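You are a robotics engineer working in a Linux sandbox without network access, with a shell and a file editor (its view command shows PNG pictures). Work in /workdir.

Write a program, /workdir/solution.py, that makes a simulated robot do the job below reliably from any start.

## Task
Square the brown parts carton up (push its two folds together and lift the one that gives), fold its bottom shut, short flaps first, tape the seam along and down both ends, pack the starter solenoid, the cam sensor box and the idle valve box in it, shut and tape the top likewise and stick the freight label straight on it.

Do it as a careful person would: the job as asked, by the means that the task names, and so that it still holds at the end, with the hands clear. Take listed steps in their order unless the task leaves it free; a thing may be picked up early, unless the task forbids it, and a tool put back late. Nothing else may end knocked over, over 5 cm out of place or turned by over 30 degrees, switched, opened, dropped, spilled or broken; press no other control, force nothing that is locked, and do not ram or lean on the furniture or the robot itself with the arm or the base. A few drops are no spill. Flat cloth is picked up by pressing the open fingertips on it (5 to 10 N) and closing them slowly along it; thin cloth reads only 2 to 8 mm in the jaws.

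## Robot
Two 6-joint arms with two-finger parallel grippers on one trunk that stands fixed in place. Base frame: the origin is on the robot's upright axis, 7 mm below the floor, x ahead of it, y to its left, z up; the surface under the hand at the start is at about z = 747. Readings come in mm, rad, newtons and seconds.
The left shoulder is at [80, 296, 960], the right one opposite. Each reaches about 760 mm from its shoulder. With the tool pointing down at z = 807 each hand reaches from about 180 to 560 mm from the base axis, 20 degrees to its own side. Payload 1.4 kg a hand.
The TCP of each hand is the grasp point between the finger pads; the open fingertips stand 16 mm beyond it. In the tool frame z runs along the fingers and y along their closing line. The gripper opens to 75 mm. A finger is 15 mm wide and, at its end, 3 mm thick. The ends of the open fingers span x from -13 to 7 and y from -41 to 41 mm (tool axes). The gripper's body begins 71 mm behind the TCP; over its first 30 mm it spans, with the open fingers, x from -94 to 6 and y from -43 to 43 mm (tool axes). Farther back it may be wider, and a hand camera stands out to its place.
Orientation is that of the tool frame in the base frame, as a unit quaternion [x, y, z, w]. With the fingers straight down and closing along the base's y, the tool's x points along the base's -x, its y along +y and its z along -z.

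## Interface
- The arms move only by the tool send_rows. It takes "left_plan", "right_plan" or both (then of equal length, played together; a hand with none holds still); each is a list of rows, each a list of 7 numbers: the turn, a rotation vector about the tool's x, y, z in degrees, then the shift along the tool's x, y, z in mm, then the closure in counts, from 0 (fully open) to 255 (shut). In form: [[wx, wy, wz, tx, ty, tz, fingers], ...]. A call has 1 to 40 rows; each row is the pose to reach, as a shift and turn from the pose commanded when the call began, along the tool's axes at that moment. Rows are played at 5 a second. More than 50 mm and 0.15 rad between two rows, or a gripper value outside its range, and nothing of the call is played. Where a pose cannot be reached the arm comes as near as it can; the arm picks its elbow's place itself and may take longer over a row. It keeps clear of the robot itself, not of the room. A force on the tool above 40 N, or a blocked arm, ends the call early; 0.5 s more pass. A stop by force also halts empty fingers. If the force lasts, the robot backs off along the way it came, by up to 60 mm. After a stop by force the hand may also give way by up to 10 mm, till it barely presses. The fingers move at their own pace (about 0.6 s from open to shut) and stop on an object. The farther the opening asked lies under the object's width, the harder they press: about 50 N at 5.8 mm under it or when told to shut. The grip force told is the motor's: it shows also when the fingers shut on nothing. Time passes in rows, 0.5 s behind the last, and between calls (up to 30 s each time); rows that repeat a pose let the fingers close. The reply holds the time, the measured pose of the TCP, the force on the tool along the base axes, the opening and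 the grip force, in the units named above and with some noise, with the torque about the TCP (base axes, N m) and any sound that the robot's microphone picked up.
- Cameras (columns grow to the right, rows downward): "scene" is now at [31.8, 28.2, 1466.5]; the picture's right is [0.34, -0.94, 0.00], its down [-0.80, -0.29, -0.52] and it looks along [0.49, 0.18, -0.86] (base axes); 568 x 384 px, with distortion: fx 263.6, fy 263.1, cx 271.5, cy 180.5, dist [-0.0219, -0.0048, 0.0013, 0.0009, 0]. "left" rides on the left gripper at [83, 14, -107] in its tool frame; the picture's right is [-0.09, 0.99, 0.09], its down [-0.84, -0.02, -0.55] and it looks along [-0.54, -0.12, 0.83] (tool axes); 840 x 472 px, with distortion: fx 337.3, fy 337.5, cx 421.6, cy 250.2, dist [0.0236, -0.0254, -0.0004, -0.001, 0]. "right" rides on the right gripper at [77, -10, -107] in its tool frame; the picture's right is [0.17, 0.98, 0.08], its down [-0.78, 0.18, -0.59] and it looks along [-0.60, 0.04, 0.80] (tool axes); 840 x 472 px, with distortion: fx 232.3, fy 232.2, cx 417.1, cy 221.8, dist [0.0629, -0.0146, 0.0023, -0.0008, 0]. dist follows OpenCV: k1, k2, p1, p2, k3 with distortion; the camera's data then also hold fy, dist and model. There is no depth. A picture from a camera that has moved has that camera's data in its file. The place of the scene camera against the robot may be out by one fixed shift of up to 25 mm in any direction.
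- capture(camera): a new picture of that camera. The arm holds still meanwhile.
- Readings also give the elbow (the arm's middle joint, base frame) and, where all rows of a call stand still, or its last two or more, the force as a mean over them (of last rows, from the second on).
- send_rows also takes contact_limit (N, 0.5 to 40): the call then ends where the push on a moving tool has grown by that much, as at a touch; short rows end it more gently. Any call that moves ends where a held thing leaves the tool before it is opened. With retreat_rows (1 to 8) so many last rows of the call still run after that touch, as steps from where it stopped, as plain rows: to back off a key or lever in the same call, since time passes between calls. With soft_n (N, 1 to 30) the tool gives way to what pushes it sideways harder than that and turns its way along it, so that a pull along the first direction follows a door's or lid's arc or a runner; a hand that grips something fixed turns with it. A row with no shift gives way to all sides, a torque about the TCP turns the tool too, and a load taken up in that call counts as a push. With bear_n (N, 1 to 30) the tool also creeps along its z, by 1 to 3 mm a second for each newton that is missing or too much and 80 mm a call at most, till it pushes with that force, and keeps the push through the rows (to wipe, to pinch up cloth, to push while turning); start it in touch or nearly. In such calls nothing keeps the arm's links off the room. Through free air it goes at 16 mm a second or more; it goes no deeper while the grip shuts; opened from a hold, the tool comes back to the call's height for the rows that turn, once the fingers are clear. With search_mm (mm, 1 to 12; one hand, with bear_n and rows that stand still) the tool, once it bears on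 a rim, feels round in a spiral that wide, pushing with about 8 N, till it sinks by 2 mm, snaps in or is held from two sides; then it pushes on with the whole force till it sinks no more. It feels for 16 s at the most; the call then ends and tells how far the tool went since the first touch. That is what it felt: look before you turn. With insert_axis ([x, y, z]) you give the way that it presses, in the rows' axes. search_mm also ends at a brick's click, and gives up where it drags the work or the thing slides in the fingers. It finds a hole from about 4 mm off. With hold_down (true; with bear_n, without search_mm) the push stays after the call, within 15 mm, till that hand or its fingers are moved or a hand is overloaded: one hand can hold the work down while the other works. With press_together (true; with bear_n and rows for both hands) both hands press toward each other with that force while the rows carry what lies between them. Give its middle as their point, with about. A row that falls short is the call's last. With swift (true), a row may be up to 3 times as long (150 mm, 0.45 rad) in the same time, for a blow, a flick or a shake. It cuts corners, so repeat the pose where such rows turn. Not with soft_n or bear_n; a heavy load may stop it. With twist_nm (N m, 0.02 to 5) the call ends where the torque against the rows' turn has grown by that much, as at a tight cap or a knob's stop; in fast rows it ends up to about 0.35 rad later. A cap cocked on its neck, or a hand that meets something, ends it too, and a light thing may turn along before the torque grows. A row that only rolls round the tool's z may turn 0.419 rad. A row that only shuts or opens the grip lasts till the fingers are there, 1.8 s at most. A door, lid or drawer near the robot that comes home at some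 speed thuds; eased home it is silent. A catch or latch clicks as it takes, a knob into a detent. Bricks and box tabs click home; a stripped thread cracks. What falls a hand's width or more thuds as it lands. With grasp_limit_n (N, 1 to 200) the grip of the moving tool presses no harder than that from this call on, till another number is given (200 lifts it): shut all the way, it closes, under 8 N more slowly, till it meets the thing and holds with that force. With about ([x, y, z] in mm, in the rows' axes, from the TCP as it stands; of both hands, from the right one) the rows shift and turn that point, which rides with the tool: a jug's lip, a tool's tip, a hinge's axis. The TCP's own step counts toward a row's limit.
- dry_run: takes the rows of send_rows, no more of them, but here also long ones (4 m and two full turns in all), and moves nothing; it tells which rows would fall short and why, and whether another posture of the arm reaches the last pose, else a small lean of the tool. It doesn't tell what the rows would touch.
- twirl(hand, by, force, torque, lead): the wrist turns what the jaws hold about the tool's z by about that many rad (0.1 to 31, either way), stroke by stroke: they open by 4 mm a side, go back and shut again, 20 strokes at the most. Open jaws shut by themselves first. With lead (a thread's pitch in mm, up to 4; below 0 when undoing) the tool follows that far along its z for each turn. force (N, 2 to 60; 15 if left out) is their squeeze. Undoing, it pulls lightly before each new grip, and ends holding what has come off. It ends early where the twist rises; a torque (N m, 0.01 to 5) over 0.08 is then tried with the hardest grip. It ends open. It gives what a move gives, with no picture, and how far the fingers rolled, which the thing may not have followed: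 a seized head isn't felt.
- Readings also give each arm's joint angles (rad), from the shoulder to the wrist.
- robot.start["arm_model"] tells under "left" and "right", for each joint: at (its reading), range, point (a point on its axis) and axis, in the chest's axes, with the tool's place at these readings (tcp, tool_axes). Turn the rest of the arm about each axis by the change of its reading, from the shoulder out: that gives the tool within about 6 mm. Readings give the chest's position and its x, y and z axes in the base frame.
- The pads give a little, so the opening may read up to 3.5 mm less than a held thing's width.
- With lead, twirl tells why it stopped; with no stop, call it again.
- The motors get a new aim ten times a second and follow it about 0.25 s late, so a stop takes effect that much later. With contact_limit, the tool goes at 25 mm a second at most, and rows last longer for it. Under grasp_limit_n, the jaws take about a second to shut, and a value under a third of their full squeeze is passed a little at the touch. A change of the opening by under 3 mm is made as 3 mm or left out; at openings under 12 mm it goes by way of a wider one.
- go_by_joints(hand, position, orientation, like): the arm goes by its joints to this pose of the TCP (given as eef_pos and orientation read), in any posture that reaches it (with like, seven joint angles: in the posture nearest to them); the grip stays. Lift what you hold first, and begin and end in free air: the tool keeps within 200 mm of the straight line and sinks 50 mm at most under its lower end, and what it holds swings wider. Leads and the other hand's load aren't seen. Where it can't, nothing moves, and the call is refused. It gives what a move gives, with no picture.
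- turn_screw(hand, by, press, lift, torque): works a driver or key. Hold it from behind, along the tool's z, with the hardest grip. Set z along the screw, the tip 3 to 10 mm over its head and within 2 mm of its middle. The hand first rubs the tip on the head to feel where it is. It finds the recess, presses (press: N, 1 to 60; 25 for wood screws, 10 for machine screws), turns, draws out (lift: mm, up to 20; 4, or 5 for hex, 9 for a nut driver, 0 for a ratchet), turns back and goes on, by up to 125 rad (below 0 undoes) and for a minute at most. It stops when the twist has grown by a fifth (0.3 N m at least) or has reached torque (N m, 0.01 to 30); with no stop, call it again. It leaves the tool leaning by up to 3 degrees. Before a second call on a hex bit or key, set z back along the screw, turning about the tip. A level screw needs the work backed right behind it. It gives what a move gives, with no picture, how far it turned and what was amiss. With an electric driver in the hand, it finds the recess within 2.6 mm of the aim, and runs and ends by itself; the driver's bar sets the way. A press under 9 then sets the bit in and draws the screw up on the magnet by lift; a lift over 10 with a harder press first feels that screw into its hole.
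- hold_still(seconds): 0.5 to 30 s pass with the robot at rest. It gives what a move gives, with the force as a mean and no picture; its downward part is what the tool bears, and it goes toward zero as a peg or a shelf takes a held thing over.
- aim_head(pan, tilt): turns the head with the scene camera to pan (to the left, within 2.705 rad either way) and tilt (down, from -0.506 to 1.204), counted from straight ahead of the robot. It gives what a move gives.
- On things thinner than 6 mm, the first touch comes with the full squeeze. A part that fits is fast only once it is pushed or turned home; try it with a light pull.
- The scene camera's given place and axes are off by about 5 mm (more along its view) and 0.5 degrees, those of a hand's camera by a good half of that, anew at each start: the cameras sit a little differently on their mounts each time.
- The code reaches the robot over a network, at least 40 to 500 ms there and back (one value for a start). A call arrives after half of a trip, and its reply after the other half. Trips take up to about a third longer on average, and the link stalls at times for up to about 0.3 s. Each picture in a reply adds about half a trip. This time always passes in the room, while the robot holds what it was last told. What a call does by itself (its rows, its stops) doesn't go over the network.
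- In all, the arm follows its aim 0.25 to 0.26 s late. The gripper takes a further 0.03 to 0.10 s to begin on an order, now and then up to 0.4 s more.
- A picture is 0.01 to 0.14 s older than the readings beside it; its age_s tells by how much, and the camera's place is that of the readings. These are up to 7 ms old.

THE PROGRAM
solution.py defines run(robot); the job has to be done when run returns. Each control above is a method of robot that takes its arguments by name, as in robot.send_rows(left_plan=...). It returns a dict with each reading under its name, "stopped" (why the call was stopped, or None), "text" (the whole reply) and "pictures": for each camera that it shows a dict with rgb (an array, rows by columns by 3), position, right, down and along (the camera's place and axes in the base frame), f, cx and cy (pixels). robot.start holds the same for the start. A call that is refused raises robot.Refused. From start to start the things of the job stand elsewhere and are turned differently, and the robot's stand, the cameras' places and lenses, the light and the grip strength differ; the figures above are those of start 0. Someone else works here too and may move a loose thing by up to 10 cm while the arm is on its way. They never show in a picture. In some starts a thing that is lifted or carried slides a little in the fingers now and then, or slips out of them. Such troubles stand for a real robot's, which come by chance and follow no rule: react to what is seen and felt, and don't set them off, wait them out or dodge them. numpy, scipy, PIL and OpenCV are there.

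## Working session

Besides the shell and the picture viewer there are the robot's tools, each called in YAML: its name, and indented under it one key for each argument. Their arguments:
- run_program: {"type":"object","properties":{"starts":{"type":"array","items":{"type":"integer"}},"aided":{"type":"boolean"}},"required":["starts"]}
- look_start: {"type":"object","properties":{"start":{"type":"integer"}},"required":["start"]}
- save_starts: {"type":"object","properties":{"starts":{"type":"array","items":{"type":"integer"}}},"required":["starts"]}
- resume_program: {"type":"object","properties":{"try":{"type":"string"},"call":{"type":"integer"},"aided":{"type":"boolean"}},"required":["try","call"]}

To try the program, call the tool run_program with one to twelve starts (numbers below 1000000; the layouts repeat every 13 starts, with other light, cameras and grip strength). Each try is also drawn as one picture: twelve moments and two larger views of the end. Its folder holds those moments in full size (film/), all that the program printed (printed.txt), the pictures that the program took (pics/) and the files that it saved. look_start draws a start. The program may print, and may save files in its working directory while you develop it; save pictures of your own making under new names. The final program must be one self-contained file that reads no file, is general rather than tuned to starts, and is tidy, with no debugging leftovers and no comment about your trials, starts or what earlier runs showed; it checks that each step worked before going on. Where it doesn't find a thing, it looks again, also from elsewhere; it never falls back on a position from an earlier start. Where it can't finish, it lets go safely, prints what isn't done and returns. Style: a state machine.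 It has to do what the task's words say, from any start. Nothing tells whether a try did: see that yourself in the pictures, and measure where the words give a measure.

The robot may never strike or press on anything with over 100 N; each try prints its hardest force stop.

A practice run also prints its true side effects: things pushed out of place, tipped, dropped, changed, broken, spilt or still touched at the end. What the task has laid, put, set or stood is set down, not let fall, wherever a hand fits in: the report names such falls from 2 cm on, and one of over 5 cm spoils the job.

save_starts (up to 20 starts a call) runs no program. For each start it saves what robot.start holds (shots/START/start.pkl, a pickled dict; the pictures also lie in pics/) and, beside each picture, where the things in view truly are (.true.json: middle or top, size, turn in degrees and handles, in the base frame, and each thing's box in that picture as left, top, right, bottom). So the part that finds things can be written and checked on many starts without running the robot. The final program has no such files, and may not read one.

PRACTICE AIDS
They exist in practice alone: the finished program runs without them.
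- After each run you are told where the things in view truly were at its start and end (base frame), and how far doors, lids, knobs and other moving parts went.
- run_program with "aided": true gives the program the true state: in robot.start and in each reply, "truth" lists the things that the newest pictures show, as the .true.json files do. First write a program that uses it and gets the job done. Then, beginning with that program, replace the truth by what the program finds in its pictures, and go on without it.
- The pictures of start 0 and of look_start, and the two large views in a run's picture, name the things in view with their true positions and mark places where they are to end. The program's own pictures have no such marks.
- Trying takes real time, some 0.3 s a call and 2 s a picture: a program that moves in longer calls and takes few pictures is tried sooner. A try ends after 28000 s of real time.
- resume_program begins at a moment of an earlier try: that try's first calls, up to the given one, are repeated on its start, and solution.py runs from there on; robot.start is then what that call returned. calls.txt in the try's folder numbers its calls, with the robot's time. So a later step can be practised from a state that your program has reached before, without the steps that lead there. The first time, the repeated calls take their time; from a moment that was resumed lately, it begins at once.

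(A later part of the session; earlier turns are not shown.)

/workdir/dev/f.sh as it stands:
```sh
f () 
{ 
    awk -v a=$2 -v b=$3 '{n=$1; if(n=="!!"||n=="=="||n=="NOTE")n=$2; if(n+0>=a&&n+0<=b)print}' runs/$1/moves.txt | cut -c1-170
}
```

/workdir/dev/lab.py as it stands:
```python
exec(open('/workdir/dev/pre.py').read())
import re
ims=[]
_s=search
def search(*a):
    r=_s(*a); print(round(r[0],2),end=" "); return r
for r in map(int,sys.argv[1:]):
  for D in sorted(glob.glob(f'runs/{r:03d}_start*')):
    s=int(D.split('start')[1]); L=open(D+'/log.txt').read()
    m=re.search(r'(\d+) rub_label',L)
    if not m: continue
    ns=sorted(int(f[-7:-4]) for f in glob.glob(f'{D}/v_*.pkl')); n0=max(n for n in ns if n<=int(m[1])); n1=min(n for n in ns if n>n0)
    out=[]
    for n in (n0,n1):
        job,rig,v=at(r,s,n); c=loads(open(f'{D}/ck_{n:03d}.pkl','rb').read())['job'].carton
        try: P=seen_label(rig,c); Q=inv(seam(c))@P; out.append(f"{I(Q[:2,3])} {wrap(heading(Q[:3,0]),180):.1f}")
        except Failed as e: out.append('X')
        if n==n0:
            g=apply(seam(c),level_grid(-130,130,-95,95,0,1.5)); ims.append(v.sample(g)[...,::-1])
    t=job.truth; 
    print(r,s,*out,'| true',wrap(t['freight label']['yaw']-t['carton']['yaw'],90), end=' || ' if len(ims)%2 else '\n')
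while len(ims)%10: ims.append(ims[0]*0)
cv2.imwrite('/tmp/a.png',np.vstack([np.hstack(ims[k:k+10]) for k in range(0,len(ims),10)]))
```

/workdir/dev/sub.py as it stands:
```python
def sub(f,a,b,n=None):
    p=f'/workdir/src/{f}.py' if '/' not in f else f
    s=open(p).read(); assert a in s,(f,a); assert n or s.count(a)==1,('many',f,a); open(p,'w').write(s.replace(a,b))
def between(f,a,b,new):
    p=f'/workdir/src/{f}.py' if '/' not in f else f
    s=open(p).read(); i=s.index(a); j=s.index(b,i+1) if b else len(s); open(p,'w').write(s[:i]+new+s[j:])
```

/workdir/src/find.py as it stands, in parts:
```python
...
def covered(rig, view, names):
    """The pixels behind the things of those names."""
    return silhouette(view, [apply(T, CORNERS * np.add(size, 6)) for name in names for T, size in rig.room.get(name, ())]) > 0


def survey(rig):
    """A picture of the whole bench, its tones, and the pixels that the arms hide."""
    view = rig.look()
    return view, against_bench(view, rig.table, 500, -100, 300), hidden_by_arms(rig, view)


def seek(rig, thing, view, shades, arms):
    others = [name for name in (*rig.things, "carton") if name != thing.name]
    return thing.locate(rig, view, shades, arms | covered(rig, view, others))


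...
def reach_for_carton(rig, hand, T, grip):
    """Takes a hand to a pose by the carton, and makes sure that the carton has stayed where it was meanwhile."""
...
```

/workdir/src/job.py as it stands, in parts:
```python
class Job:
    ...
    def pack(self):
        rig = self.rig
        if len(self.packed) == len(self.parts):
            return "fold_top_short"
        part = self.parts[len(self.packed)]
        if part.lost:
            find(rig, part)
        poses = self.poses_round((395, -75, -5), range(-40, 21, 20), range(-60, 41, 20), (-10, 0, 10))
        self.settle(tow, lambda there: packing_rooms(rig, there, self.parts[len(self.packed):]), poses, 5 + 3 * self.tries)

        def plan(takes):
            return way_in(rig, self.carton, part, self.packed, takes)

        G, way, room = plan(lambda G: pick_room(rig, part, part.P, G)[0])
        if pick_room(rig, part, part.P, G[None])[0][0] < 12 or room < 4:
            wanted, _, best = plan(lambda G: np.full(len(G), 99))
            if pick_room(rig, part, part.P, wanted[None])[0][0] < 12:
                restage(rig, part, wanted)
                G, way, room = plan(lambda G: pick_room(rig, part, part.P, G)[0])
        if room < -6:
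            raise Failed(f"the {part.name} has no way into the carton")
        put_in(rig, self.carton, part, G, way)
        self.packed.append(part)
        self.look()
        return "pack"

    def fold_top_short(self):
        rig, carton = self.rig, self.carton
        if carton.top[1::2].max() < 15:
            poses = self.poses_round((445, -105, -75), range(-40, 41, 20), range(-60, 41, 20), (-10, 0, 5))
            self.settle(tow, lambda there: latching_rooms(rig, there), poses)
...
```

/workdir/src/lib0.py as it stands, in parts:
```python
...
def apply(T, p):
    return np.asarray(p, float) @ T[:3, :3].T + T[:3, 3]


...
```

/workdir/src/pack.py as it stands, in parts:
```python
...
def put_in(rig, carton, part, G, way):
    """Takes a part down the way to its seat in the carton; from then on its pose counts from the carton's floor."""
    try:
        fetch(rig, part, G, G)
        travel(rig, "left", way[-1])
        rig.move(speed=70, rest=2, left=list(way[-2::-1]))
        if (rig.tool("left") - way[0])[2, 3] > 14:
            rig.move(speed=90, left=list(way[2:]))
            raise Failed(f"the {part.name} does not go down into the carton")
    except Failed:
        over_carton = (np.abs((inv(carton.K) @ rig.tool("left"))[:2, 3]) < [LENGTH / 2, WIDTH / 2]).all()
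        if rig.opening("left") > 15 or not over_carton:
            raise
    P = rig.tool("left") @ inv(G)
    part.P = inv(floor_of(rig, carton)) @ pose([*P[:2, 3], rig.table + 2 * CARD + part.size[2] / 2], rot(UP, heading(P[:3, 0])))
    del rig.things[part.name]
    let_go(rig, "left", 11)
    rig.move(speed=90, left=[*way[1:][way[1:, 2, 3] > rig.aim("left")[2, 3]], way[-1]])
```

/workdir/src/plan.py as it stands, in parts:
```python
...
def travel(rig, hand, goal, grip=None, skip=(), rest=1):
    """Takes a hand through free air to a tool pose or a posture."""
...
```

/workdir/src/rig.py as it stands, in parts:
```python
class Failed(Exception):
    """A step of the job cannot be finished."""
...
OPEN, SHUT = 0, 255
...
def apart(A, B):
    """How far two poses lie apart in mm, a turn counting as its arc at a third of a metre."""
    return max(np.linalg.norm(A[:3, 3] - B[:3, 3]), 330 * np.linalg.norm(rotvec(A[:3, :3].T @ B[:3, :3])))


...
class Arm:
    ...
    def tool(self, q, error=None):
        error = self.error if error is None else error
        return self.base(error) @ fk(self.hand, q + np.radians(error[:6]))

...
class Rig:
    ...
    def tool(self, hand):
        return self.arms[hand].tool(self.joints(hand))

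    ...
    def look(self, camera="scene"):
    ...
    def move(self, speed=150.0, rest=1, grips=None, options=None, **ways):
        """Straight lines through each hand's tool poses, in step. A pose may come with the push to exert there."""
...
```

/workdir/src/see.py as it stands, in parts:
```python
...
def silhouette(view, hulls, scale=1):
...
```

```bash
cd /workdir && sed -n 78,108p runs/120_start132/log.txt | cut -c1-260; . dev/f.sh; f 120_start132 290 312; cat src/find.py
```

```text
268 roll_over
278  seen 0 [434 -98 -19] d [8 -3 1] 90 [0 0 0 0] [41 74] |  |[458 -17 799] y-19 t90
== 279 pack 0 695 s cpu 82
279 put_in [1 0 0]
281  confirm starter solenoid [506 114 -105] [506 114 -109] 1.03 0 T[512 120 770 -110 0]
291  seen 0 [434 -98 -19] d [0 0 0] 90 [0 0 0 0] [81] |  |[458 -17 799] y-19 t90
== 291 pack 0 735 s cpu 86
291 restage [2 0 0]
291  place restage [490 120 -81] 19
293  confirm cam sensor box [596 21 -81] [596 17 -83] 1.03 1.0 T[598 25 766 97 0]
301 put_in [7 0 0]
303  confirm cam sensor box [490 120 -81] [487 120 -82] 1.01 1.0 T[490 126 766 99 0]
!! 309 the cam sensor box does not go down into the carton @ put_in<pack<step<run
== 309 pack 1 790 s cpu 93
316  locate cam sensor box [490 121 -79] 0.96 0.57 T[493 122 766 99 0]
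316  seen 0 [467 -72 -37] d [33 26 -18] 90 [0 0 0 0] [45] |  |[520 -3 799] y-37 t90
316  place settle [395 -95 -5] 18
316 tow [395 -95 -5]
326  seen 0 [400 -103 -6] d [5 -8 -1] 90 [0 0 0 0] [75] |  |[406 -19 799] y-7 t90
326 put_in [0 0 0]
328  confirm cam sensor box [490 121 -79] [490 117 -81] 1.0 1.0 T[493 122 766 99 0]
338  seen 0 [399 -103 -6] d [0 0 0] 90 [0 0 0 0] [79] |  |[406 -19 799] y-7 t90
== 338 pack 0 864 s cpu 98
338 restage [13 0 0]
338  place restage [490 120 79] 28
340  confirm idle valve box [605 245 139] [607 244 140] 1.01 1.0 T[606 248 771 -39 0]
348 put_in [13 0 0]
350  confirm idle valve box [490 120 79] [489 124 78] 1.0 0.93 T[494 127 771 -101 0]
360  seen 0 [400 -104 -7] d [1 -1 0] 90 [0 0 0 0] [80] |  |[406 -20 799] y-7 t90
== 360 pack 0 927 s cpu 107
== 360 fold_top_short 0 927 s cpu 107
  290 travel<park l[327 427 1008] d[0 1 0] r[0 0 0] F[0 1 0] o51.8
291  seen 0 [434 -98 -19] d [0 0 0] 90 [0 0 0 0] [81] |  |[458 -17 799] y-19 t90
== 291 pack 0 735 s cpu 86
291 restage [2 0 0]
291  place restage [490 120 -81] 19
  292 travel<fetch l[596 21 862] d[0 0 2] r[0 0 0] F[1 0 0] o67.9
293  confirm cam sensor box [596 21 -81] [596 17 -83] 1.03 1.0 T[598 25 766 97 0]
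  294 descend<fetch l[597 18 779] d[1 1 3] r[0 0 0] F[-1 0 0] o67.9
  295 fetch<restage l[596 17 778] d[0 0 3] r[0 0 0] F[0 1 0] o44.6
  296 fetch<restage l[595 16 821] d[0 0 -4] r[0 0 0] F[0 0 -1] o44.6
  297 travel<restage l[492 120 814] d[2 0 -1] r[0 0 0] F[3 -1 -2] o44.6
  298 restage<pack l[491 120 778] d[1 0 3] r[0 0 0] F[-2 0 -1] o44.6
  299 let_go<restage l[489 120 774] d[-1 0 -1] r[0 0 0] F[0 0 1] o44.3
  300 let_go<restage l[488 120 774] d[-2 0 -1] r[0 0 0] F[0 0 2] o74.4
  301 restage<pack l[489 120 831] d[-1 0 -3] r[0 0 0] F[1 0 -1] o74.4
301 put_in [7 0 0]
  302 travel<fetch l[489 127 869] d[0 0 3] r[0 0 0] F[-1 1 0] o70.4
303  confirm cam sensor box [490 120 -81] [487 120 -82] 1.01 1.0 T[490 126 766 99 0]
  304 descend<fetch l[487 127 785] d[1 0 3] r[0 0 0] F[0 0 0] o70.4
  305 fetch<put_in l[487 127 782] d[1 0 1] r[0 0 0] F[1 -1 2] o44.0
  306 fetch<put_in l[486 127 829] d[-1 0 -3] r[0 0 0] F[1 0 -2] o44.0
  307 travel<put_in l[510 -103 980] d[1 -1 5] r[0 -1 0] F[1 1 -2] o44.0
  308 put_in<pack l[499 -94 813] d[16 -8 24] r[-3 -4 1] F[1 0 0] o44.0
  309 put_in<pack l[509 -103 972] d[0 -1 -3] r[0 0 0] F[0 1 -1] o44.0
!! 309 the cam sensor box does not go down into the carton @ put_in<pack<step<run
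== 309 pack 1 790 s cpu 93
  310 withdraw<step l[509 -103 972] d[0 -1 -3] r[0 0 0] F[0 0 -1] o44.0 r[166 -577 1005] d[1 1 0] r[0 0 0] F[0 1 0] o0.0
  311 travel<withdraw l[488 128 828] d[2 1 1] r[0 0 1] F[2 0 -2] o44.0
  312 withdraw<step l[489 127 794] d[2 0 13] r[0 -1 1] F[0 0 2] o44.0
BROWN, AMBER, RED = (0.2, 0.3), (0.3, 0.45), (0.5, 0.03)
BLUE, YELLOW, BRASS = (-0.22, -0.27), (0.17, 0.65), (0.08, 0.25)
ROLLER, ROLLER_RADIUS = vec(149, -51, 0), 12.5
LABEL, FEEDER, OVERHANG = vec(114, 76, 0.4), vec(118, 120, 75), 24.0
INWARD = places_round(np.zeros(3), range(-280, 121, 40), range(-160, 201, 40), 0)[1:]


class Thing:
    """Something on the bench: its pose P, `level` above the bench, and its scale against the nominal size.

    Each kind tells its colour, its solids of that colour, the marks that find it and the boxes that it fills."""
    area, yaws, least, stretch, overhang = (190, 760, -300, 520), range(0, 360, 10), 0.8, 1e-3, 400
    hand, middle = "left", np.zeros(3)

    def __init__(self, name, colour, level):
        self.name, self.colour, self.level = name, colour, level
        self.P, self.scale, self.plainness, self.lost = None, 1.0, 1.0, True

    def paint(self, shades):
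        return likeness(shades, self.colour)

    def shape(self, P, scale):
        return [apply(P, scale * solid) for solid in self.solids]

    def presence(self, view, likely):
        """How much of the thing's place shows its colour; NaN if the place is hidden."""
        inside = likely[silhouette(view, self.shape(self.P, self.scale)) > 0]
        return np.nanmean(inside) if np.isfinite(inside).sum() > 0.3 * len(inside) else np.nan

    def guess(self, rig, view, shades, hidden):
        """The score of the likeliest place on the bench, its x, y and yaw, and the map of the thing's colour."""
        own = np.where(hidden | off_bench(rig, view, self.overhang), 0, self.paint(shades)).astype(np.float32)
        dark, bare = (np.where(hidden, blank, image).astype(np.float32)
                      for image, blank in ((darkness(shades), 0), (bareness(shades), 0.6)))
        return *search(view, rig.table, self.area, self.yaws, self.marks(own, dark, bare)), own

    def locate(self, rig, view, shades, hidden):
        """Looks for the thing all over the bench, but not at the hidden pixels. False if it is not there."""
        score, (x, y, yaw), own = self.guess(rig, view, shades, hidden)
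        if score < self.least:
            return False
        self.P = pose([x, y, rig.table + self.scale * self.level], rot(UP, yaw))
        own[hidden] = np.nan
        self.fit(rig, view, shades, own, 0.3, (5, 3, 2))
        self.plainness, self.lost = self.presence(view, own), False
        self.lay(rig, self.P)
        return True

    def lay(self, rig, P):
        self.P, rig.things[self.name], rig.room[self.name] = P, self, self.boxes(P)

    def hold(self, rig, hand, G):
        """Notes that a hand has taken the thing off the bench, with the tool at G in the thing's axes."""
        rig.room.pop(self.name, None)
        rig.arms[hand].take(moved(inv(G), self.balls()), self.weight, apply(inv(G), self.middle), self.P @ G)

    def confirm(self, rig, camera):
        """Takes a last look before the thing is gripped, and corrects its pose by that."""
        view = rig.look(camera)
        shades = against_bench(view, rig.table, *self.P[:2, 3], 170)
        own = np.where(hidden_by_arms(rig, view), np.nan, self.paint(shades)).astype(np.float32)
        fits = self.fit(rig, view, shades, own, 0.55, (5, 3, 2) if camera == "scene" else (16, 9, 5, 2.5))
        self.lay(rig, self.P)
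        self.lost = self.presence(view, own) < (0.35 if fits else 0.6) * self.plainness
        if self.lost:
            raise Failed(f"the {self.name} is no longer where it was")

    def fit(self, rig, view, shades, own, least, reaches):
        """Sets the thing where the picture shows its outline, if at least that share of the outline fits."""
        def placed(x):
            scale = 1 + np.clip(x[3], -0.12, 0.12)
            return pose([*(self.P[:2, 3] + x[:2]), rig.table + scale * self.level], rot(UP, x[2]) @ self.P[:3, :3]), scale

        x, share = self.match(view, shades, own, placed, [vec(0, 0, yaw, 0) for yaw in self.turns], reaches)
        if share >= least:
            self.P, self.scale = placed(x)
        return share >= least

    def match(self, view, shades, own, placed, starts, reaches):
        return max((fit_outline([(view, own)], lambda x: self.shape(*placed(x)), start, (10, 10, 12, self.stretch), reaches)
                    for start in starts), key=lambda fit: fit[1], default=(None, 0))


class Part(Thing):
    """A thing to pack, with the squeeze that it takes, about what it weighs and how deep it is gripped."""
    stretch, turns, overhang = 0.04, (0, -25, 25, 55, 90, -55), 60

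    def __init__(self, name, colour, size, squeeze, weight, bite):
        super().__init__(name, colour, size[2] / 2)
        self.nominal, self.squeeze, self.weight, self.bite = vec(*size), squeeze, weight, bite
        self.solids = box_edges([(np.eye(4), self.nominal)])

    @property
    def size(self):
        return self.scale * self.nominal

    @property
    def crown(self):
        return (self.size[2] / 2 - 1) * UP

    @property
    def gape(self):
        return min(self.size[1] + 24, 75)

    def marks(self, own, dark, bare):
        length, width, height = self.nominal
        around = rim(0, 0, height / 2, length + 50, width + 50)
        return [(own, 1, patch(0, 0, height / 2, length - 10, width - 10)), (own, -0.5, around), (bare, 0.5, around)]

    def boxes(self, P):
        return [(P, self.size)]

    def balls(self):
        return outline_balls(self.boxes(np.eye(4)), 0.0)

    def grasp(self, along, tilt, lean=0.0, deeper=0.0):
        place = np.multiply.outer(along, X) + np.multiply.outer((self.size[2] / 2 - self.bite) * (1 - deeper), UP)
        return pose(place, rot(X, lean) @ rot(Y, tilt) @ frame(-UP, -Y))


class Solenoid(Part):
    """A brass can between a dark flange and a black cap; x points toward the cap, and P keeps the fingers off the flange."""
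    turns, least, overhang = range(0, 360, 30), 1.2, -5

    def __init__(self):
        super().__init__("starter solenoid", BRASS, (98, 46, 46), 30, 4.5, 20)
        self.solids = [drum_edges(pose(-6 * X) @ turn(Y, 90), 22, 50)]

    def match(self, view, shades, own, placed, starts, reaches):
        drums = ((-44, 7, 16, -0.3), (-6, 22, 50, 1), (25, 20, 12, -1))
        pieces = [(drum_edges(pose(x * X) @ turn(Y, 90), radius, length)[:48, 0], tone) for x, radius, length, tone in drums]
        pieces.append((CORNERS * (5, 50, 46) - 33.5 * X, -1))

        def drawn(x):
            P, scale = placed(x)
            eye = apply(inv(P), view.T[:3, 3])[0]
            return [(apply(P, scale * points), tone)
                    for points, tone in sorted(pieces, key=lambda piece: -np.abs(piece[0][:, 0] - eye).min())]

        x, edges = fit_drawing(view, shades, own, apply(self.P, CORNERS * (130, 130, 50)), drawn, starts, (7, 7, 14, 0.02))
        return x, 1.6 * edges

    def marks(self, own, dark, bare):
        around = rim(-6, 0, 23, 130, 84)
        return [(own, 1, patch(-6, 0, 23, 40, 36, 10)), (dark, 0.4, patch(27, 0, 23, 0, 30, 8)),
                (dark, 0.15, patch(-38, 0, 23, 0, 44, 11)), (own, -0.3, around), (bare, 0.6, around)]


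class Gun(Thing):
    """The tape gun, x pointing from its handle to its roller and z away from the side plate that it ought to lie on."""
    area, yaws, turns, least = (130, 850, -720, -160), range(0, 360, 6), (0,), 0.75
    hand, weight, middle = "right", 4.4, vec(22, -5, -3)
    handle, = box_edges([(pose([-81, -16, 0]), (133, 22, 28))])
    roll, roller = drum_edges(pose([43.5, 10.5, 0]), 54, 50), drum_edges(pose(ROLLER), ROLLER_RADIUS, 50)
    hubs = [drum_edges(pose([43.5, 10.5, z]), 36.7, 0.1) for z in (26, -26)]
    plate = np.array([[x, y, -29] for x, y in ((-38, -27), (-38, 25), (70, 25), (152, -46), (146, -57))])
    # How it can come to rest: the direction of the edge that it has rolled over, and by how much.
    RESTS = ((0, 0), (20.8, -90), (-15, -90), (-40, -90), (20.8, -180), (-7, 90))

    @staticmethod
    def balls():
        return np.array([[x, -16, 0, 17] for x in range(-135, -20, 22)]
                        + [[43.5 + 30 * cosd(a), 10.5 + 30 * sind(a), 0, 28] for a in range(0, 360, 45)]
                        + [[-141, -16, 0, 20], [105, -30, 0, 22], [*ROLLER, ROLLER_RADIUS]], float)

    def __init__(self):
        super().__init__("gun", RED, 29.0)
        self.come_to(self.RESTS[0])

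    def rolled(self, edge, angle):
        """Its pose over the bench when it has rolled by an angle over that edge, which lies along x."""
        R = rot(X, angle) @ rot(UP, -edge)
        return pose(-min((solid @ R[2]).min() for solid in (self.handle, self.roll, self.roller, self.plate)) * UP, R)

    def come_to(self, rest):
        lie = self.rolled(*rest)
        self.rest, self.level, self.solids = rest, lie[2, 3], self.hubs[:rest[1] == 0] + [self.handle]
        self.crown = vec(43.5, 10.5, 0) + 54 * lie[2, :3] if rest[1] % 180 else vec(30, 2, 26 * lie[2, 2])

    def agreement(self, view, votes, P):
        """How many pixels' votes for red and for tape speak for the pose P, and what share of its pixels that is."""
        eye = apply(inv(P), view.T[:3, 3])
        groups = {-81: [(self.handle, 1)], 43: [(self.roll, 2), (self.hubs[int(eye[2] < 0)], 1)], 149: [(self.roller, 2)]}
        pieces = [piece for x in sorted(groups, key=lambda x: -abs(x - eye[0])) for piece in groups[x]]
        drawing = np.zeros((view.h, view.w), np.uint8)
        for solid, colour in pieces + [(self.plate, 0)] * int(eye[2] < 0):
            drawing[silhouette(view, [apply(P, solid)]) > 0] = colour
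        red, tape = votes[0][drawing == 1].sum(), votes[1][drawing == 2].sum()
        return red + tape, (min(red, tape) > 0) * (red + tape) / (np.count_nonzero(drawing) + 100)

    @staticmethod
    def votes(shades, own):
        return [np.where(np.isnan(own), 0, 2 * likely - 0.8) for likely in (own, likeness(shades, AMBER))]

    def match(self, view, shades, own, placed, starts, reaches):
        if not self.rest[1]:
            return super().match(view, shades, own, placed, starts, reaches)
        votes = self.votes(shades, own)
        x = minimize(lambda x: -self.agreement(view, votes, placed(np.r_[x, 0])[0])[0], np.zeros(3), method="Nelder-Mead",
                     options={"initial_simplex": np.vstack([np.zeros(3), np.diag([10, 10, 6])]), "maxfev": 50}).x
        return np.r_[x, 0], 2 * self.agreement(view, votes, placed(np.r_[x, 0])[0])[1]

    def locate(self, rig, view, shades, hidden):
        """Once the gun is known it may have fallen, so then each way of resting is tried where it suits the picture best."""
        if self.P is None:
            return super().locate(rig, view, shades, hidden)
        own = np.where(hidden | off_bench(rig, view, self.overhang), np.nan, self.paint(shades)).astype(np.float32)
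        red, tape = votes = self.votes(shades, own)
        spots = [(red, weight, (x, y, 0)) for x in range(-136, -20, 22) for weight, y in ((1, -16), (-0.3, -46), (-0.3, 14))]
        spots += [(tape, 0.7, (43.5 + 46 * cosd(a), 10.5 + 46 * sind(a), 0)) for a in range(0, 360, 45)]
        spots += [(red, -1, (-162, -16, 0)), (tape, 1, ROLLER)]
        before, guesses = (self.rest, self.P), []
        for rest, half in itertools.product(self.RESTS, (0, 180)):
            self.come_to(rest)
            lie = self.rolled(*rest)
            marks = [(image, weight, apply(lie, [spot])) for image, weight, spot in spots]
            x, y, yaw = search(view, rig.table, self.area, range(half, half + 180, 6), marks)[1]
            self.P = pose([x, y, rig.table], rot(UP, yaw)) @ lie
            self.fit(rig, view, shades, own, 0.3, (8, 4, 2.5))
            guesses.append((*self.agreement(view, votes, self.P), rest, self.P))
        self.come_to(self.RESTS[0])
        flat = super().locate(rig, view, shades, hidden)
        count, share, rest, P = max(guesses, key=lambda guess: guess[0])
        if flat and (not rest[1] or 1.2 * self.agreement(view, votes, self.P)[0] > count):
            return True
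        fallen = rest[1] != 0 and share > 0.2
        rest, self.P = (rest, P) if fallen else before
        self.come_to(rest)
        if fallen:
            self.plainness, self.lost = 0.0, False
            self.lay(rig, P)
        return fallen

    def marks(self, own, dark, bare):
        return [(own, 0.8, patch(43.5, 10.5, 55, 50, 50, 12)), (own, -0.4, rim(43.5, 10.5, 55, 88, 88)),
                (own, 0.6, patch(-75, -16, 37, 110, 0, 10)), (own, -0.3, rim(-95, -16, 33, 140, 70))]

    def boxes(self, P):
        return [(P @ pose([-82, -16, 0]), (134, 24, 40)), (P @ pose([43.5, 10.5, -2]), (109, 109, 54)),
                (P @ pose([125, -35, -2]), (74, 58, 54))]


class Feeder(Thing):
    """The dark feeder; P is the middle of the white label on it, x pointing away from the label's free end."""
    area, yaws, turns, least = (350, 860, -200, 520), range(-70, 71, 5), (0,), 0.41

    def __init__(self):
        super().__init__("feeder", None, FEEDER[2] + 1)
        self.solids = box_edges([(np.eye(4), LABEL)])

    def paint(self, shades):
        return np.clip(1.4 * shades[..., 2] + 0.2, 0, 1)

    def marks(self, own, dark, bare):
        margin = np.vstack([patch(30, 50, 75, 90, 0), patch(30, -50, 75, 90, 0), patch(71, 0, 75, 0, 70)])
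        return [(own * bare, 1, patch(0, 0, 76, 104, 64)), (own, -1, margin)]

    def boxes(self, P):
        return [(P @ pose([OVERHANG + (FEEDER[0] - LABEL[0]) / 2, 0, -1 - FEEDER[2] / 2]), FEEDER),
                (P @ pose(-self.level / 2 * UP), LABEL + self.level * UP)]


class Leaflet(Thing):
    """The leaning board, known by its rows of brown drawings; P is the middle of its front foot."""
    area, yaws, turns, least = (450, 900, -600, 120), range(-51, 40, 3), (), 0.25

    def __init__(self):
        super().__init__("leaflet", None, 0.0)
        self.solids = box_edges(self.boxes(np.eye(4)))

    def paint(self, shades):
        return np.clip(shades @ vec(0.7, 0.7, -0.7), 0, 1.5).astype(np.float32)

    def marks(self, own, dark, bare):
        marks = []
        for z, drawings, gaps in ((52, (-125, -68, 85, 125), (-165, -28, 45, 168)), (136, (-45, 52, 150), (-143, 2, 104, 192)),
                                  (211, (-143, -45, 52, 150), (-93, 3, 102))):
            marks += [(own, sign / 3, np.array([[0.36 * z, y, z] for y in ys])) for sign, ys in ((1, drawings), (-1, gaps))]
        return marks + [(own, 0.2, patch(4, 0, 10, 0, 380, 40)), (own, -0.2, patch(-10, 0, 0, 0, 380, 40))]

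    def boxes(self, P):
        return [(P @ turn(Y, 20) @ pose([20, 0, 141]), (40, 420, 282))]


def new_parts():
    """The parts, in the order in which they are packed."""
    return [Solenoid(), Part("cam sensor box", BLUE, (100, 45, 40), 12, 1.2, 11),
            Part("idle valve box", YELLOW, (75, 55, 50), 12, 1.5, 9)]


def on_bench(rig, x, y):
    """How far a point lies inside the bench's outline."""
    return cv2.pointPolygonTest(rig.outline, (float(x), float(y)), True)


def off_bench(rig, view, margin):
    """The pixels that look past the bench by more than the margin."""
    outline = rig.outline[:, 0]
    sides = ConvexHull(outline + margin * np.sign(outline - outline.mean(0))).equations
    pixels = np.stack(np.meshgrid(np.arange(1.5, view.w, 4), np.arange(1.5, view.h, 4)), -1)
    beyond = (view.on_level(pixels, rig.table)[..., :2] @ sides[:, :2].T + sides[:, 2]).max(-1) > 0
    return cv2.resize((beyond | (view.rays(pixels)[..., 2] >= 0)).astype(np.uint8), (view.w, view.h)) > 0


def covered(rig, view, names):
    """The pixels behind the things of those names."""
    return silhouette(view, [apply(T, CORNERS * np.add(size, 6)) for name in names for T, size in rig.room.get(name, ())]) > 0


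def survey(rig):
    """A picture of the whole bench, its tones, and the pixels that the arms hide."""
    view = rig.look()
    return view, against_bench(view, rig.table, 500, -100, 300), hidden_by_arms(rig, view)


def seek(rig, thing, view, shades, arms):
    others = [name for name in (*rig.things, "carton") if name != thing.name]
    return thing.locate(rig, view, shades, arms | covered(rig, view, others))


def look_down_on(rig, hand, x, y):
    """Like `survey`, but of one part of the bench and by a hand's camera."""
    mount = rig.arms[hand].mount
    sight, aims = mount[:3, :3] @ unit((0, -0.36, 1)), attitudes(-UP, 61, 12, 20)
    tools = tip_at(vec(x, y, rig.table), aims @ frame(sight, Y).T, mount[:3, 3] + 400 * sight)
    _, (T,) = handiest(rig, tools[:, None], 75, np.minimum(tools[:, 2, 3] - rig.table - 110, 25),
                       "a part of the bench cannot be looked at", -60 * aims[:, 2, 2], (hand,), ())
    travel(rig, hand, T, OPEN, rest=3)
    view = rig.look(hand)
    return view, against_bench(view, rig.table, x, y, 200), hidden_by_arms(rig, view)


def seek_all_over(rig, thing):
    """Looks for a thing with the head, and then spot by spot with a hand's camera, the likeliest spot first."""
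    sight = survey(rig)
    found = seek(rig, thing, *sight)
    likeliest = thing.guess(rig, *sight)[1][:2]
    near, far, right, left = thing.area
    spots = patch((near + far) / 2, (right + left) / 2, 0, far - near - 200, left - right - 200, 200)[:, :2]
    for spot in sorted([likeliest, *spots], key=lambda spot: np.linalg.norm(spot - likeliest)):
        with suppress(Failed):
            found = found or (seek(rig, thing, *look_down_on(rig, thing.hand, *spot))
                              and seek(rig, thing, *look_down_on(rig, thing.hand, *thing.P[:2, 3])))
    park(rig)
    return found


def find(rig, thing):
    if not seek_all_over(rig, thing):
        raise Failed(f"the {thing.name} is nowhere to be seen")


def draw_out(rig, thing, grip_room, shifts=INWARD):
    """Slides a thing, by the shut fingertips on its crown, to where grip_room(its pose) is wide. False if it cannot."""
    crown, hand, skip = apply(thing.P, thing.crown), thing.hand, (thing.name,)
    tools = tip_at(crown, attitudes(-UP, 60, 12, 20), TIP)
    upright = np.minimum(4 * (moved(tools, behind_tips()) @ vec(0, 0, 1, -1) - crown[2]).min(1) + 10, -20 * tools[:, 2, 2])
    clear = min(footing(rig, thing.boxes(thing.P), skip), 8)

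    def ways(shift):
        return np.stack([pose(step) @ tools for step in (40 * UP, 0 * UP, shift / 2, shift, shift + 40 * UP)], 1)

    def spare(shift):
        return np.minimum(leeway(rig, hand, ways(shift), (*skip, "arm"), 0), upright)

    def rooms(shift):
        yield on_bench(rig, *(crown + shift)[:2]) - 50
        yield 3 * (min(footing(rig, thing.boxes(pose(s * shift) @ thing.P), skip) for s in (0.2, 0.45, 0.7, 1)) - clear) + 20
        yield grip_room(pose(shift) @ thing.P)
        yield 1.5 * spare(shift).max()

    shift, room = roomiest(shifts, rooms, 18)
    if room < 5:
        return False
    above, *way, _ = ways(shift)[np.argmax(spare(shift))]
    down = 3 + 1.4 * thing.weight
    travel(rig, hand, above, SHUT)
    thing.lost = True
    rig.move(speed=55, rest=2, **{hand: [way[0], pushing(way[0], -down * UP)] + [
        pushing(T, 0.35 * (down + thing.weight) * unit(shift) - down * UP, apply(T, TIP)) for T in way]})
    rig.move(speed=80, **{hand: [rig.tool(hand), pose(40 * UP) @ rig.tool(hand)]})
    thing.lay(rig, pose(shift) @ thing.P)
    park(rig, hand)
    find(rig, thing)
    return True


def card_map(rig, view, shades, arms):
    return view, np.where(arms | covered(rig, view, rig.things), np.nan, likeness(shades, BROWN)).astype(np.float32)


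def fit_carton(found, carton):
    """The carton as the map shows it, and the share of its outline that fits."""
    flaps = np.r_[carton.bottom, carton.top]
    skew = 0 if carton.square < 5 or carton.bottom.min() > 80 else 8 if carton.bottom.max() < 15 else 3
    spread = np.r_[25, 25, 8, skew, 5 * ((flaps > 15) & (flaps < 80))]
    free = spread > 0

    def changed(x):
        d = np.zeros(12)
        d[free] = x
        rise = WIDTH / 2 * abs(carton.K[2, 1]) * (sind(carton.square + d[3]) - sind(carton.square))
        return Carton(pose(rise * UP) @ carton.shifted(*d[:3]), carton.square + d[3], carton.bottom + d[4:8], carton.top + d[8:])

    x, share = fit_outline([found], lambda x: box_edges(changed(x).boxes()), np.zeros(free.sum()), spread[free])
    return changed(x), share


def search_carton(rig, found, carton, reach, swing):
    """The carton shifted and turned to where most of it is card-coloured."""
    (x, y, z), (view, likely) = carton.K[:3, 3], found
    boxes = carton.boxes(pose([0, 0, z - rig.table], carton.K[:3, :3]))
    points = outline_balls([(T, 0.9 * np.array(size)) for T, size in boxes])[::2, :3]
    points[:, 2] = 12 * np.round(points[:, 2] / 12)
    marks = [(np.nan_to_num(likely, nan=0.3), np.mean(points[:, 2] == level), points[points[:, 2] == level])
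             for level in np.unique(points[:, 2])]
    _, place = search(view, rig.table, (x - reach, x + reach, y - reach, y + reach), range(-swing, swing + 1, 4), marks)
    return carton.at(carton.shifted(*(place - [x, y, 0])))


def find_flat_carton(rig, view, shades, arms):
    """The flat carton, searched for on the bench before the robot, its bottom flaps toward the robot."""
    found = card_map(rig, view, shades, arms)
    carton = search_carton(rig, found, opened(rig, (450, -80, -90), 2), 240, 60)
    for _ in range(2):
        carton, share = fit_carton(found, carton)
    if share < 0.5:
        raise Failed("the flat carton is nowhere to be seen")
    carton.become(rig, carton)
    rig.card_seen = found[1]
    return carton


def coverage(found, carton):
    """The share of the card-coloured patches at the carton's place that it accounts for."""
    view, likely = found
    inside = cv2.dilate(silhouette(view, box_edges(carton.boxes())), np.ones((7, 7))) > 0
    _, patches = cv2.connectedComponents(cv2.erode((likely > 0.6).astype(np.uint8), np.ones((3, 3))))
    card = np.isin(patches, patches[inside & (patches > 0)])
    return (card & inside).sum() / (card.sum() + 1)


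def seek_carton(rig, found, carton, reach, near):
    """The best fit of a carton that has got shifted and turned, unless the fit near its old place is about as good."""
    guesses = [search_carton(rig, found, carton.at(carton.shifted(0, 0, yaw)), reach, 0) for yaw in range(-48, 49, 12)]
    return max(near, *(fit_carton(found, fit_carton(found, guess)[0]) for guess in guesses),
               key=lambda fit: fit[1] + 2 * coverage(found, fit[0]) + 0.1 * (fit is near))


def relook(rig, carton, *others):
    """Parks the arms and brings the carton and the things up to date. Of other shapes that the carton may have,
    the one that fits best is taken; gives its number, 0 for the expected one."""
    park(rig)
    view, shades, arms = sight = survey(rig)
    found = card_map(rig, *sight)
    fits = [fit_carton(found, fit_carton(found, shape)[0]) for shape in (carton, *others)]
    for doubtful, reach in ((0.7, 160), (0.55, 400)):
        if max(share for _, share in fits) < doubtful:
            fits = [seek_carton(rig, found, shape, reach, near) for shape, near in zip((carton, *others), fits)]
    best = int(np.argmax([share + 0.05 * (k == 0) for k, (_, share) in enumerate(fits)]))
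    if fits[best][1] < 0.5:
        raise Failed("the carton does not look as it should")
    carton.become(rig, fits[best][0])
    rig.card_seen = found[1]
    for thing in list(rig.things.values()):
        likely = np.where(arms | covered(rig, view, ["carton"]), np.nan, thing.paint(shades))
        if thing.lost:
            seek(rig, thing, *sight)
        elif thing.turns and thing.presence(view, likely) < 0.75 * thing.plainness:
            near = silhouette(view, [apply(T, CORNERS * np.add(size, (300, 300, 0))) for T, size in thing.boxes(thing.P)])
            seek(rig, thing, view, shades, arms | (near == 0))
    return best


def reach_for_carton(rig, hand, T, grip):
    """Takes a hand to a pose by the carton, and makes sure that the carton has stayed where it was meanwhile."""
    travel(rig, hand, T, grip, rest=0)
    view, likely = card_map(rig, *survey(rig))
    near = cv2.dilate(covered(rig, view, ["carton"]).astype(np.uint8), np.ones((41, 41))) > 0
    fresh = (likely > 0.75) & (rig.card_seen < 0.25) & near & ~covered(rig, view, ["carton"])
    if cv2.erode(fresh.astype(np.uint8), np.ones((3, 3))).sum() > 40:
        raise Failed("the carton is no longer where it was")
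```

```bash
cd /workdir && python3 - <<'E'
exec(open('/workdir/dev/sub.py').read())
sub('find','''    near = cv2.dilate(covered(rig, view, ["carton"]).astype(np.uint8), np.ones((41, 41))) > 0
    fresh = (likely > 0.75) & (rig.card_seen < 0.25) & near & ~covered(rig, view, ["carton"])
''','''    known, load = covered(rig, view, ["carton"]), silhouette(view, [apply(rig.tool(hand), rig.arms[hand].held[:, :3])])
    near = cv2.dilate(known.astype(np.uint8), np.ones((41, 41))) > 0
    fresh = (likely > 0.75) & (rig.card_seen < 0.25) & near & ~known & (load == 0)
''')
sub('pack','''        travel(rig, "left", way[-1])
        rig.move(speed=70, rest=2, left=list(way[-2::-1]))''','''        reach_for_carton(rig, "left", way[-1], SHUT)
        rig.move(speed=70, rest=2, left=list(way[-2::-1]))''')
sub('job','''        self.packed.append(part)
        self.look()
        return "pack"
''','''        self.packed.append(part)
        aimed_at = self.carton.K
        self.look()
        if apart(aimed_at, self.carton.K) > 25 and seek(rig, part, *survey(rig)):
            self.packed.remove(part)
            raise Failed(f"the {part.name} has come to lie beside the carton")
        return "pack"
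''')
E
cat src/rig.py; grep -n "reach_for_carton" src/*.py; grep -n "def become" -A8 src/model.py; grep -n "def project" -A10 src/vis0.py
```

```text
class Failed(Exception):
    """A step of the job cannot be finished."""


class Slipped(Failed):
    """What the fingers held has left them."""


OPEN, SHUT = 0, 255
STIFFNESS = vec(80, 80, 80, 10, 10, 10)
PARK = {"left": vec(-0.45, 0.2, 1.5, 1.35, 1.57, 0.0), "right": vec(-1.15, 0.2, 1.5, 1.35, 1.57, -0.6)}


def closure(width):
    return 255 * (1 - min(max(width, 0.0), 75.0) / 75.0)


def apart(A, B):
    """How far two poses lie apart in mm, a turn counting as its arc at a third of a metre."""
    return max(np.linalg.norm(A[:3, 3] - B[:3, 3]), 330 * np.linalg.norm(rotvec(A[:3, :3].T @ B[:3, :3])))


def tip_at(point, R, tip=(0, 0, 16)):
    """The tool pose that puts a point of the tool, by default the fingertips, at `point`."""
    return pose(point - R @ np.asarray(tip, float), R)


def pushing(T, force, at=None):
    arm = np.zeros(3) if at is None else (at - T[:3, 3]) / 1000
    return T, np.r_[force, np.cross(arm, force)]


class Arm:
    """One arm: its calibration (joint offsets, base and camera mount) and its last command."""

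    def __init__(self, hand, start):
        self.hand = hand
        self.error = np.zeros(18)
        self.command = pose_of(start, hand)
        self.mount = inv(self.command) @ View(start["pictures"][hand]).T
        self.grip, self.adrift, self.shunned = OPEN, False, ()
        self.load = np.zeros(6)
        self.lead = np.zeros(6)
        self.take()

    def take(self, balls=np.zeros((0, 4)), weight=0.0, middle=np.zeros(3), seat=None):
        """Notes what the hand holds: balls round it, its weight and its centre of mass, all in the tool's axes,
        and a pose of the tool at which it can be set down."""
        self.held, self.weight, self.middle, self.seat = balls, weight, middle, seat

    def lead_for(self, q, load=np.zeros(6)):
        """How far the soft joints' command has to lead for the hand to bear what it holds and to exert `load`."""
        torque = (torques(self.hand, q, load[:3], moment=load[3:])
                  + torques(self.hand, q, self.weight * UP, apply(fk(self.hand, q), self.middle)))
        return np.clip(q + torque / STIFFNESS, JOINT_LO, JOINT_HI) - q

    def base(self, error):
        foot = pose([60, 300 * SIDE[self.hand], SHOULDER_Z - 40])
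        return foot @ small_pose(error[6:12]) @ inv(foot)

    def tool(self, q, error=None):
        error = self.error if error is None else error
        return self.base(error) @ fk(self.hand, q + np.radians(error[:6]))

    def camera(self, q, error=None):
        error = self.error if error is None else error
        return self.tool(q, error) @ self.mount @ small_pose(error[12:])

    def joints(self, T):
        return ik(self.hand, inv(self.base(self.error)) @ T, np.radians(self.error[:6]))

    def aim(self):
        return self.tool(ik(self.hand, self.command)[0] - self.lead)

    def shun(self, T):
        """Notes a pose that the hand did not get to, so that later plans keep away from it."""
        self.shunned += (self.joints(T)[0],)


class Rig:
    """Moves both arms in calibrated coordinates, takes calibrated pictures and keeps what is known of the room."""

    def __init__(self, robot):
        self.robot = robot
        self.reading = robot.start
        self.arms = {h: Arm(h, robot.start) for h in HANDS}
        self.scene_error = np.zeros(6)
        self.table = 742.0
        self.outline = self.card_seen = None
        self.room, self.things, self.heard = {}, {}, []

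    def joints(self, hand):
        return ik(hand, pose_of(self.reading, hand))[0]

    def tool(self, hand):
        return self.arms[hand].tool(self.joints(hand))

    def aim(self, hand):
        return self.arms[hand].aim()

    def opening(self, hand):
        return self.reading[hand + "_opening"]

    def margin(self, hand, T):
        return self.arms[hand].joints(T)[1]

    def raw_view(self, camera):
        return View(self.robot.capture(camera=camera)["pictures"][camera])

    def scene_pose(self, T, error):
        return pose(T[:3, 3] + error[:3], small_pose(error)[:3, :3] @ T[:3, :3])

    def look(self, camera="scene"):
        view = self.raw_view(camera)
        if camera == "scene":
            view.T = self.scene_pose(view.T, self.scene_error)
        else:
            arm = self.arms[camera]
            view.T = arm.camera(ik(camera, view.T @ inv(arm.mount))[0])
        return view

    def in_short_rows(self, paths):
        rows = [{h: ik(h, self.arms[h].command)[0] for h in paths}]
        for goal in zip(*paths.values()):
            last, goal = rows[-1], dict(zip(paths, goal))
            length = max(apart(fk(h, last[h]), fk(h, goal[h])) for h in paths)
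            count = 1 if length < 47 else math.ceil(length / 35)
            rows += [{h: last[h] + (goal[h] - last[h]) * k / count for h in paths} for k in range(1, count + 1)]
        return {h: [row[h] for row in rows[1:]] for h in paths}

    def play(self, paths, grips=None, **options):
        """Plays lists of joint readings, one a row."""
        for hand, grip in (grips or {}).items():
            self.arms[hand].grip = grip
        paths, self.heard = self.in_short_rows(paths), []
        count = len(next(iter(paths.values())))
        size = math.ceil(count / math.ceil(count / 40))
        for first in range(0, count, size):
            plans = {}
            for hand, path in paths.items():
                arm = self.arms[hand]
                steps = [inv(arm.command) @ fk(hand, q) for q in path[first:first + size]]
                plans[hand + "_plan"] = [
                    [*np.degrees(rotvec(D[:3, :3])).tolist(), *D[:3, 3].tolist(), float(arm.grip)] for D in steps]
            self.reading = self.robot.send_rows(**plans, **options)
            self.heard += [sound for line in self.reading["text"].splitlines() if line.startswith("heard:")
                           for sound in line[6:].replace(",", " ").split()]
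            self.check_arrival({hand: path[first:first + size][-1] for hand, path in paths.items()})

    def check_arrival(self, goals):
        stopped, short = self.reading["stopped"], False
        for hand, arm in self.arms.items():
            missed = False
            if hand in goals:
                arm.command = fk(hand, goals[hand])
                if f"{hand} hand out of reach" in self.reading["text"]:
                    arm.adrift, missed = True, apart(self.tool(hand), arm.aim()) > 15
            if missed:
                arm.shun(arm.aim())
            if stopped or missed:
                arm.command, arm.adrift, short = pose_of(self.reading, hand), True, True
                arm.load, arm.lead = np.zeros(6), arm.lead_for(self.joints(hand))
        if stopped:
            raise (Slipped if "left the tool" in stopped else Failed)(f"a move ended early, {stopped.split(';')[0]}")
        if short:
            raise Failed("a move fell short")

    def move(self, speed=150.0, rest=1, grips=None, options=None, **ways):
        """Straight lines through each hand's tool poses, in step. A pose may come with the push to exert there."""
        ways = {h: [k if isinstance(k, tuple) else (k, np.zeros(6)) for k in (w if isinstance(w, list) else [w])]
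                for h, w in ways.items()}
        last = {h: (self.aim(h), self.arms[h].load) for h in ways}
        paths, leads = {h: [] for h in ways}, {}
        for k in range(max(map(len, ways.values()))):
            goal = {h: w[min(k, len(w) - 1)] for h, w in ways.items()}
            length = max(apart(last[h][0], goal[h][0]) + 6 * np.linalg.norm((goal[h][1] - last[h][1])[:3])
                         + 30 * np.linalg.norm((goal[h][1] - last[h][1])[3:]) for h in ways)
            count = max(1, math.ceil(length / (speed / 5)))
            for h in ways:
                for s in np.arange(1, count + 1) / count:
                    T, load = blend(last[h][0], goal[h][0], s), (1 - s) * last[h][1] + s * goal[h][1]
                    q, margin = self.arms[h].joints(T)
                    if margin < -0.03:
                        raise Failed(f"a pose is out of the {h} hand's reach")
                    leads[h] = self.arms[h].lead_for(q, load)
                    paths[h].append(q + leads[h])
            last = goal
        for h in ways:
            self.arms[h].load, self.arms[h].lead = last[h][1], leads[h]
        self.play({h: p + p[-1:] * rest for h, p in paths.items()}, grips, **(options or {}))

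    def swing(self, rest=1, grips=None, step=44.0, **goals):
        """Joint-space moves through the joint readings or tool poses given for each hand."""
        paths = {}
        for hand, way in goals.items():
            arm = self.arms[hand]
            last, paths[hand] = ik(hand, arm.command)[0], []
            for goal in [way] if isinstance(way, np.ndarray) else way:
                if goal.ndim == 2:
                    goal, margin = arm.joints(goal)
                    if margin < -0.03:
                        raise Failed(f"a pose is out of the {hand} hand's reach")
                arm.load, arm.lead = np.zeros(6), arm.lead_for(goal)
                goal = goal + arm.lead
                probe = [fk(hand, q) for q in np.linspace(last, goal, 13)]
                rate = max(apart(a, b) for a, b in zip(probe, probe[1:]))
                paths[hand] += list(np.linspace(last, goal, max(1, math.ceil(12 * rate / step)) + 1)[1:])
                last = goal
        count = max(map(len, paths.values())) + rest
        self.play({h: p + p[-1:] * (count - len(p)) for h, p in paths.items()}, grips)

    def anchor(self, hand):
        """Rows count from the last command, which a stop leaves unknown; this commands a known pose again."""
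        arm = self.arms[hand]
        with suppress(self.robot.Refused):
            self.reading = self.robot.go_by_joints(hand=hand, position=arm.command[:3, 3].tolist(),
                                                   orientation=Rot.from_matrix(arm.command[:3, :3]).as_quat().tolist())
            arm.adrift = False

    def grip(self, rows=4, options=None, **grips):
        paths = {h: [ik(h, self.arms[h].command)[0]] * rows for h in grips}
        self.play(paths, grips, **(options or {}))
src/find.py:475:def reach_for_carton(rig, hand, T, grip):
src/fold.py:72:    reach_for_carton(rig, "right", pose(70 * UP) @ first["right"], SHUT)
src/fold.py:125:    reach_for_carton(rig, "right", ways["right"][0], SHUT)
src/fold.py:145:    reach_for_carton(rig, hand, T @ BACK, closure(40))
src/fold.py:324:    reach_for_carton(rig, hand, way[0], OPEN)
src/fold.py:362:    reach_for_carton(rig, hand, above, SHUT)
src/fold.py:382:    reach_for_carton(rig, hand, above, SHUT)
src/label.py:49:        reach_for_carton(rig, hand, pose(90 * UP) @ label_end(place, lay) @ G, SHUT)
src/pack.py:141:        reach_for_carton(rig, "left", way[-1], SHUT)
src/tape.py:281:        reach_for_carton(rig, "right", self.key(*FIRST_HALF[0])[0], SHUT)
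src/turn.py:47:    reach_for_carton(rig, "right", ways["right"][0], SHUT)
101:    def become(self, rig, other):
102-        vars(self).update(vars(other))
103-        rig.room["carton"] = self.boxes()
104-
105-    def flaps(self, end):
106-        return self.bottom if end > 0 else self.top
107-
108-    def folded(self, end, side, angle):
109-        other = self.at(self.K)
15:    def project(self, points, T=None):
16-        c = apply(inv(self.T if T is None else T), points)
17-        z = np.maximum(c[..., 2], 1e-3)
18-        x, y = c[..., 0] / z, c[..., 1] / z
19-        k1, k2, p1, p2, k3 = self.dist
20-        r2 = np.minimum(x * x + y * y, self.reach ** 2)
21-        g = 1 + r2 * (k1 + r2 * (k2 + r2 * k3))
22-        u = x * g + 2 * p1 * x * y + p2 * (r2 + 2 * x * x)
23-        v = y * g + p1 * (r2 + 2 * y * y) + 2 * p2 * x * y
24-        out = np.stack([self.K[0, 0] * u + self.K[0, 2], self.K[1, 1] * v + self.K[1, 2]], -1)
25-        return np.where((x * x + y * y > self.reach ** 2)[..., None], -1e4, out)
```

```bash
cd /workdir && ./mk runs/120_start132/ck_291.pkl UNTIL=fold_top_short && python3 dev/lab.py 120 | tail -15
```

```text
Traceback (most recent call last):
  File "/workdir/dev/lab.py", line 15, in <module>
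    job,rig,v=at(r,s,n); c=loads(open(f'{D}/ck_{n:03d}.pkl','rb').read())['job'].carton
                                 ~~~~^^^^^^^^^^^^^^^^^^^^^^^^^^^^
FileNotFoundError: [Errno 2] No such file or directory: 'runs/120_start122/ck_468.pkl'
```

resume_program:
  try: "120_start132"
  call: 291
  aided: true

```text
start 132: the program ran to its end; ended at 860 s after 47 calls; force stops 0; side effects: none; picture: runs/123_start132/film.png
truly, at the start (base frame, mm): brown parts carton middle [365.0, -111.0, 748.0], turned -109.0 degrees; starter solenoid middle [512.0, 120.0, 770.0], turned -110.0 degrees; brown parts carton inside top [323.0, -96.0, 830.0], turned -109.0 degrees; cam sensor box middle [597.0, 25.0, 766.0], turned 97.0 degrees; idle valve box middle [606.0, 248.0, 771.0], turned -39.0 degrees; freight label middle [737.0, -60.0, 822.0], turned -138.0 degrees; brown parts carton back bottom flap middle [227.0, -233.0, 758.0], turned to 0.0 degrees (shut 90.0, open 0.0); brown parts carton back wall middle [313.0, -262.0, 758.0], turned to 178.0 degrees (shut 90.0, open 0.0); brown parts carton front bottom flap middle [278.0, -81.0, 748.0], turned to 0.0 degrees (shut 90.0, open 0.0); brown parts carton left bottom flap middle [293.0, -49.0, 755.0], turned to 0.0 degrees (shut 90.0, open 0.0); brown parts carton left wall middle [376.0, -78.0, 755.0], turned to 2.0 degrees (shut 90.0, open 0.0); brown parts carton right bottom flap middle [219.0, -267.0, 751.0], turned to -0.0 degrees (shut 90.0, open 0.0); brown parts carton back top flap middle [400.0, -292.0, 758.0], turned to 0.0 degrees (shut 90.0, open 0.0); brown parts carton front top flap middle [451.0, -140.0, 748.0], turned to 0.0 degrees (shut 90.0, open 0.0); brown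 parts carton left top flap middle [459.0, -106.0, 755.0], turned to 0.0 degrees (shut 90.0, open 0.0); red tape gun middle [241.0, -475.0, 776.0], turned 2.0 degrees
truly, at the end (base frame, mm): brown parts carton middle [458.0, -17.0, 799.0], turned -19.0 degrees; starter solenoid middle [462.0, -144.0, 776.0], turned -18.0 degrees; cam sensor box middle [485.0, -83.0, 774.0], turned 159.0 degrees; idle valve box middle [367.0, -76.0, 779.0], turned 167.0 degrees; freight label middle [737.0, -60.0, 822.0], turned -138.0 degrees; red tape gun middle [360.0, -535.0, 776.0], turned 82.0 degrees
truly, parts that move: brown parts carton back bottom flap turns from 90 (shut) to 0 (open) degrees: 0 at the start, -2.5 to 90.3 on the way, 90.1 at the end; brown parts carton back wall turns from 90 (shut) to 0 (open) degrees: 178 at the start, 45 to 178 on the way, 92.4 at the end; brown parts carton front bottom flap turns from 90 (shut) to 0 (open) degrees: 0 at the start, 0 to 90.3 on the way, 90.1 at the end; brown parts carton left bottom flap turns from 90 (shut) to 0 (open) degrees: 0 at the start, -5.7 to 154.4 on the way, 89.9 at the end; brown parts carton left wall turns from 90 (shut) to 0 (open) degrees: 2 at the start, 2 to 135 on the way, 87.6 at the end; brown parts carton right bottom flap turns from 90 (shut) to 0 (open) degrees: -0 at the start, -0 to 148.3 on the way, 89.9 at the end; brown parts carton back top flap turns from 90 (shut) to 0 (open) degrees: 0 at the start, -1.3 to 4.2 on the way, 1.4 at the end; brown parts carton front top flap turns from 90 (shut) to 0 (open) degrees: 0 at the start, -0.3 to 4.4 on the way, -0.3 at the end
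```

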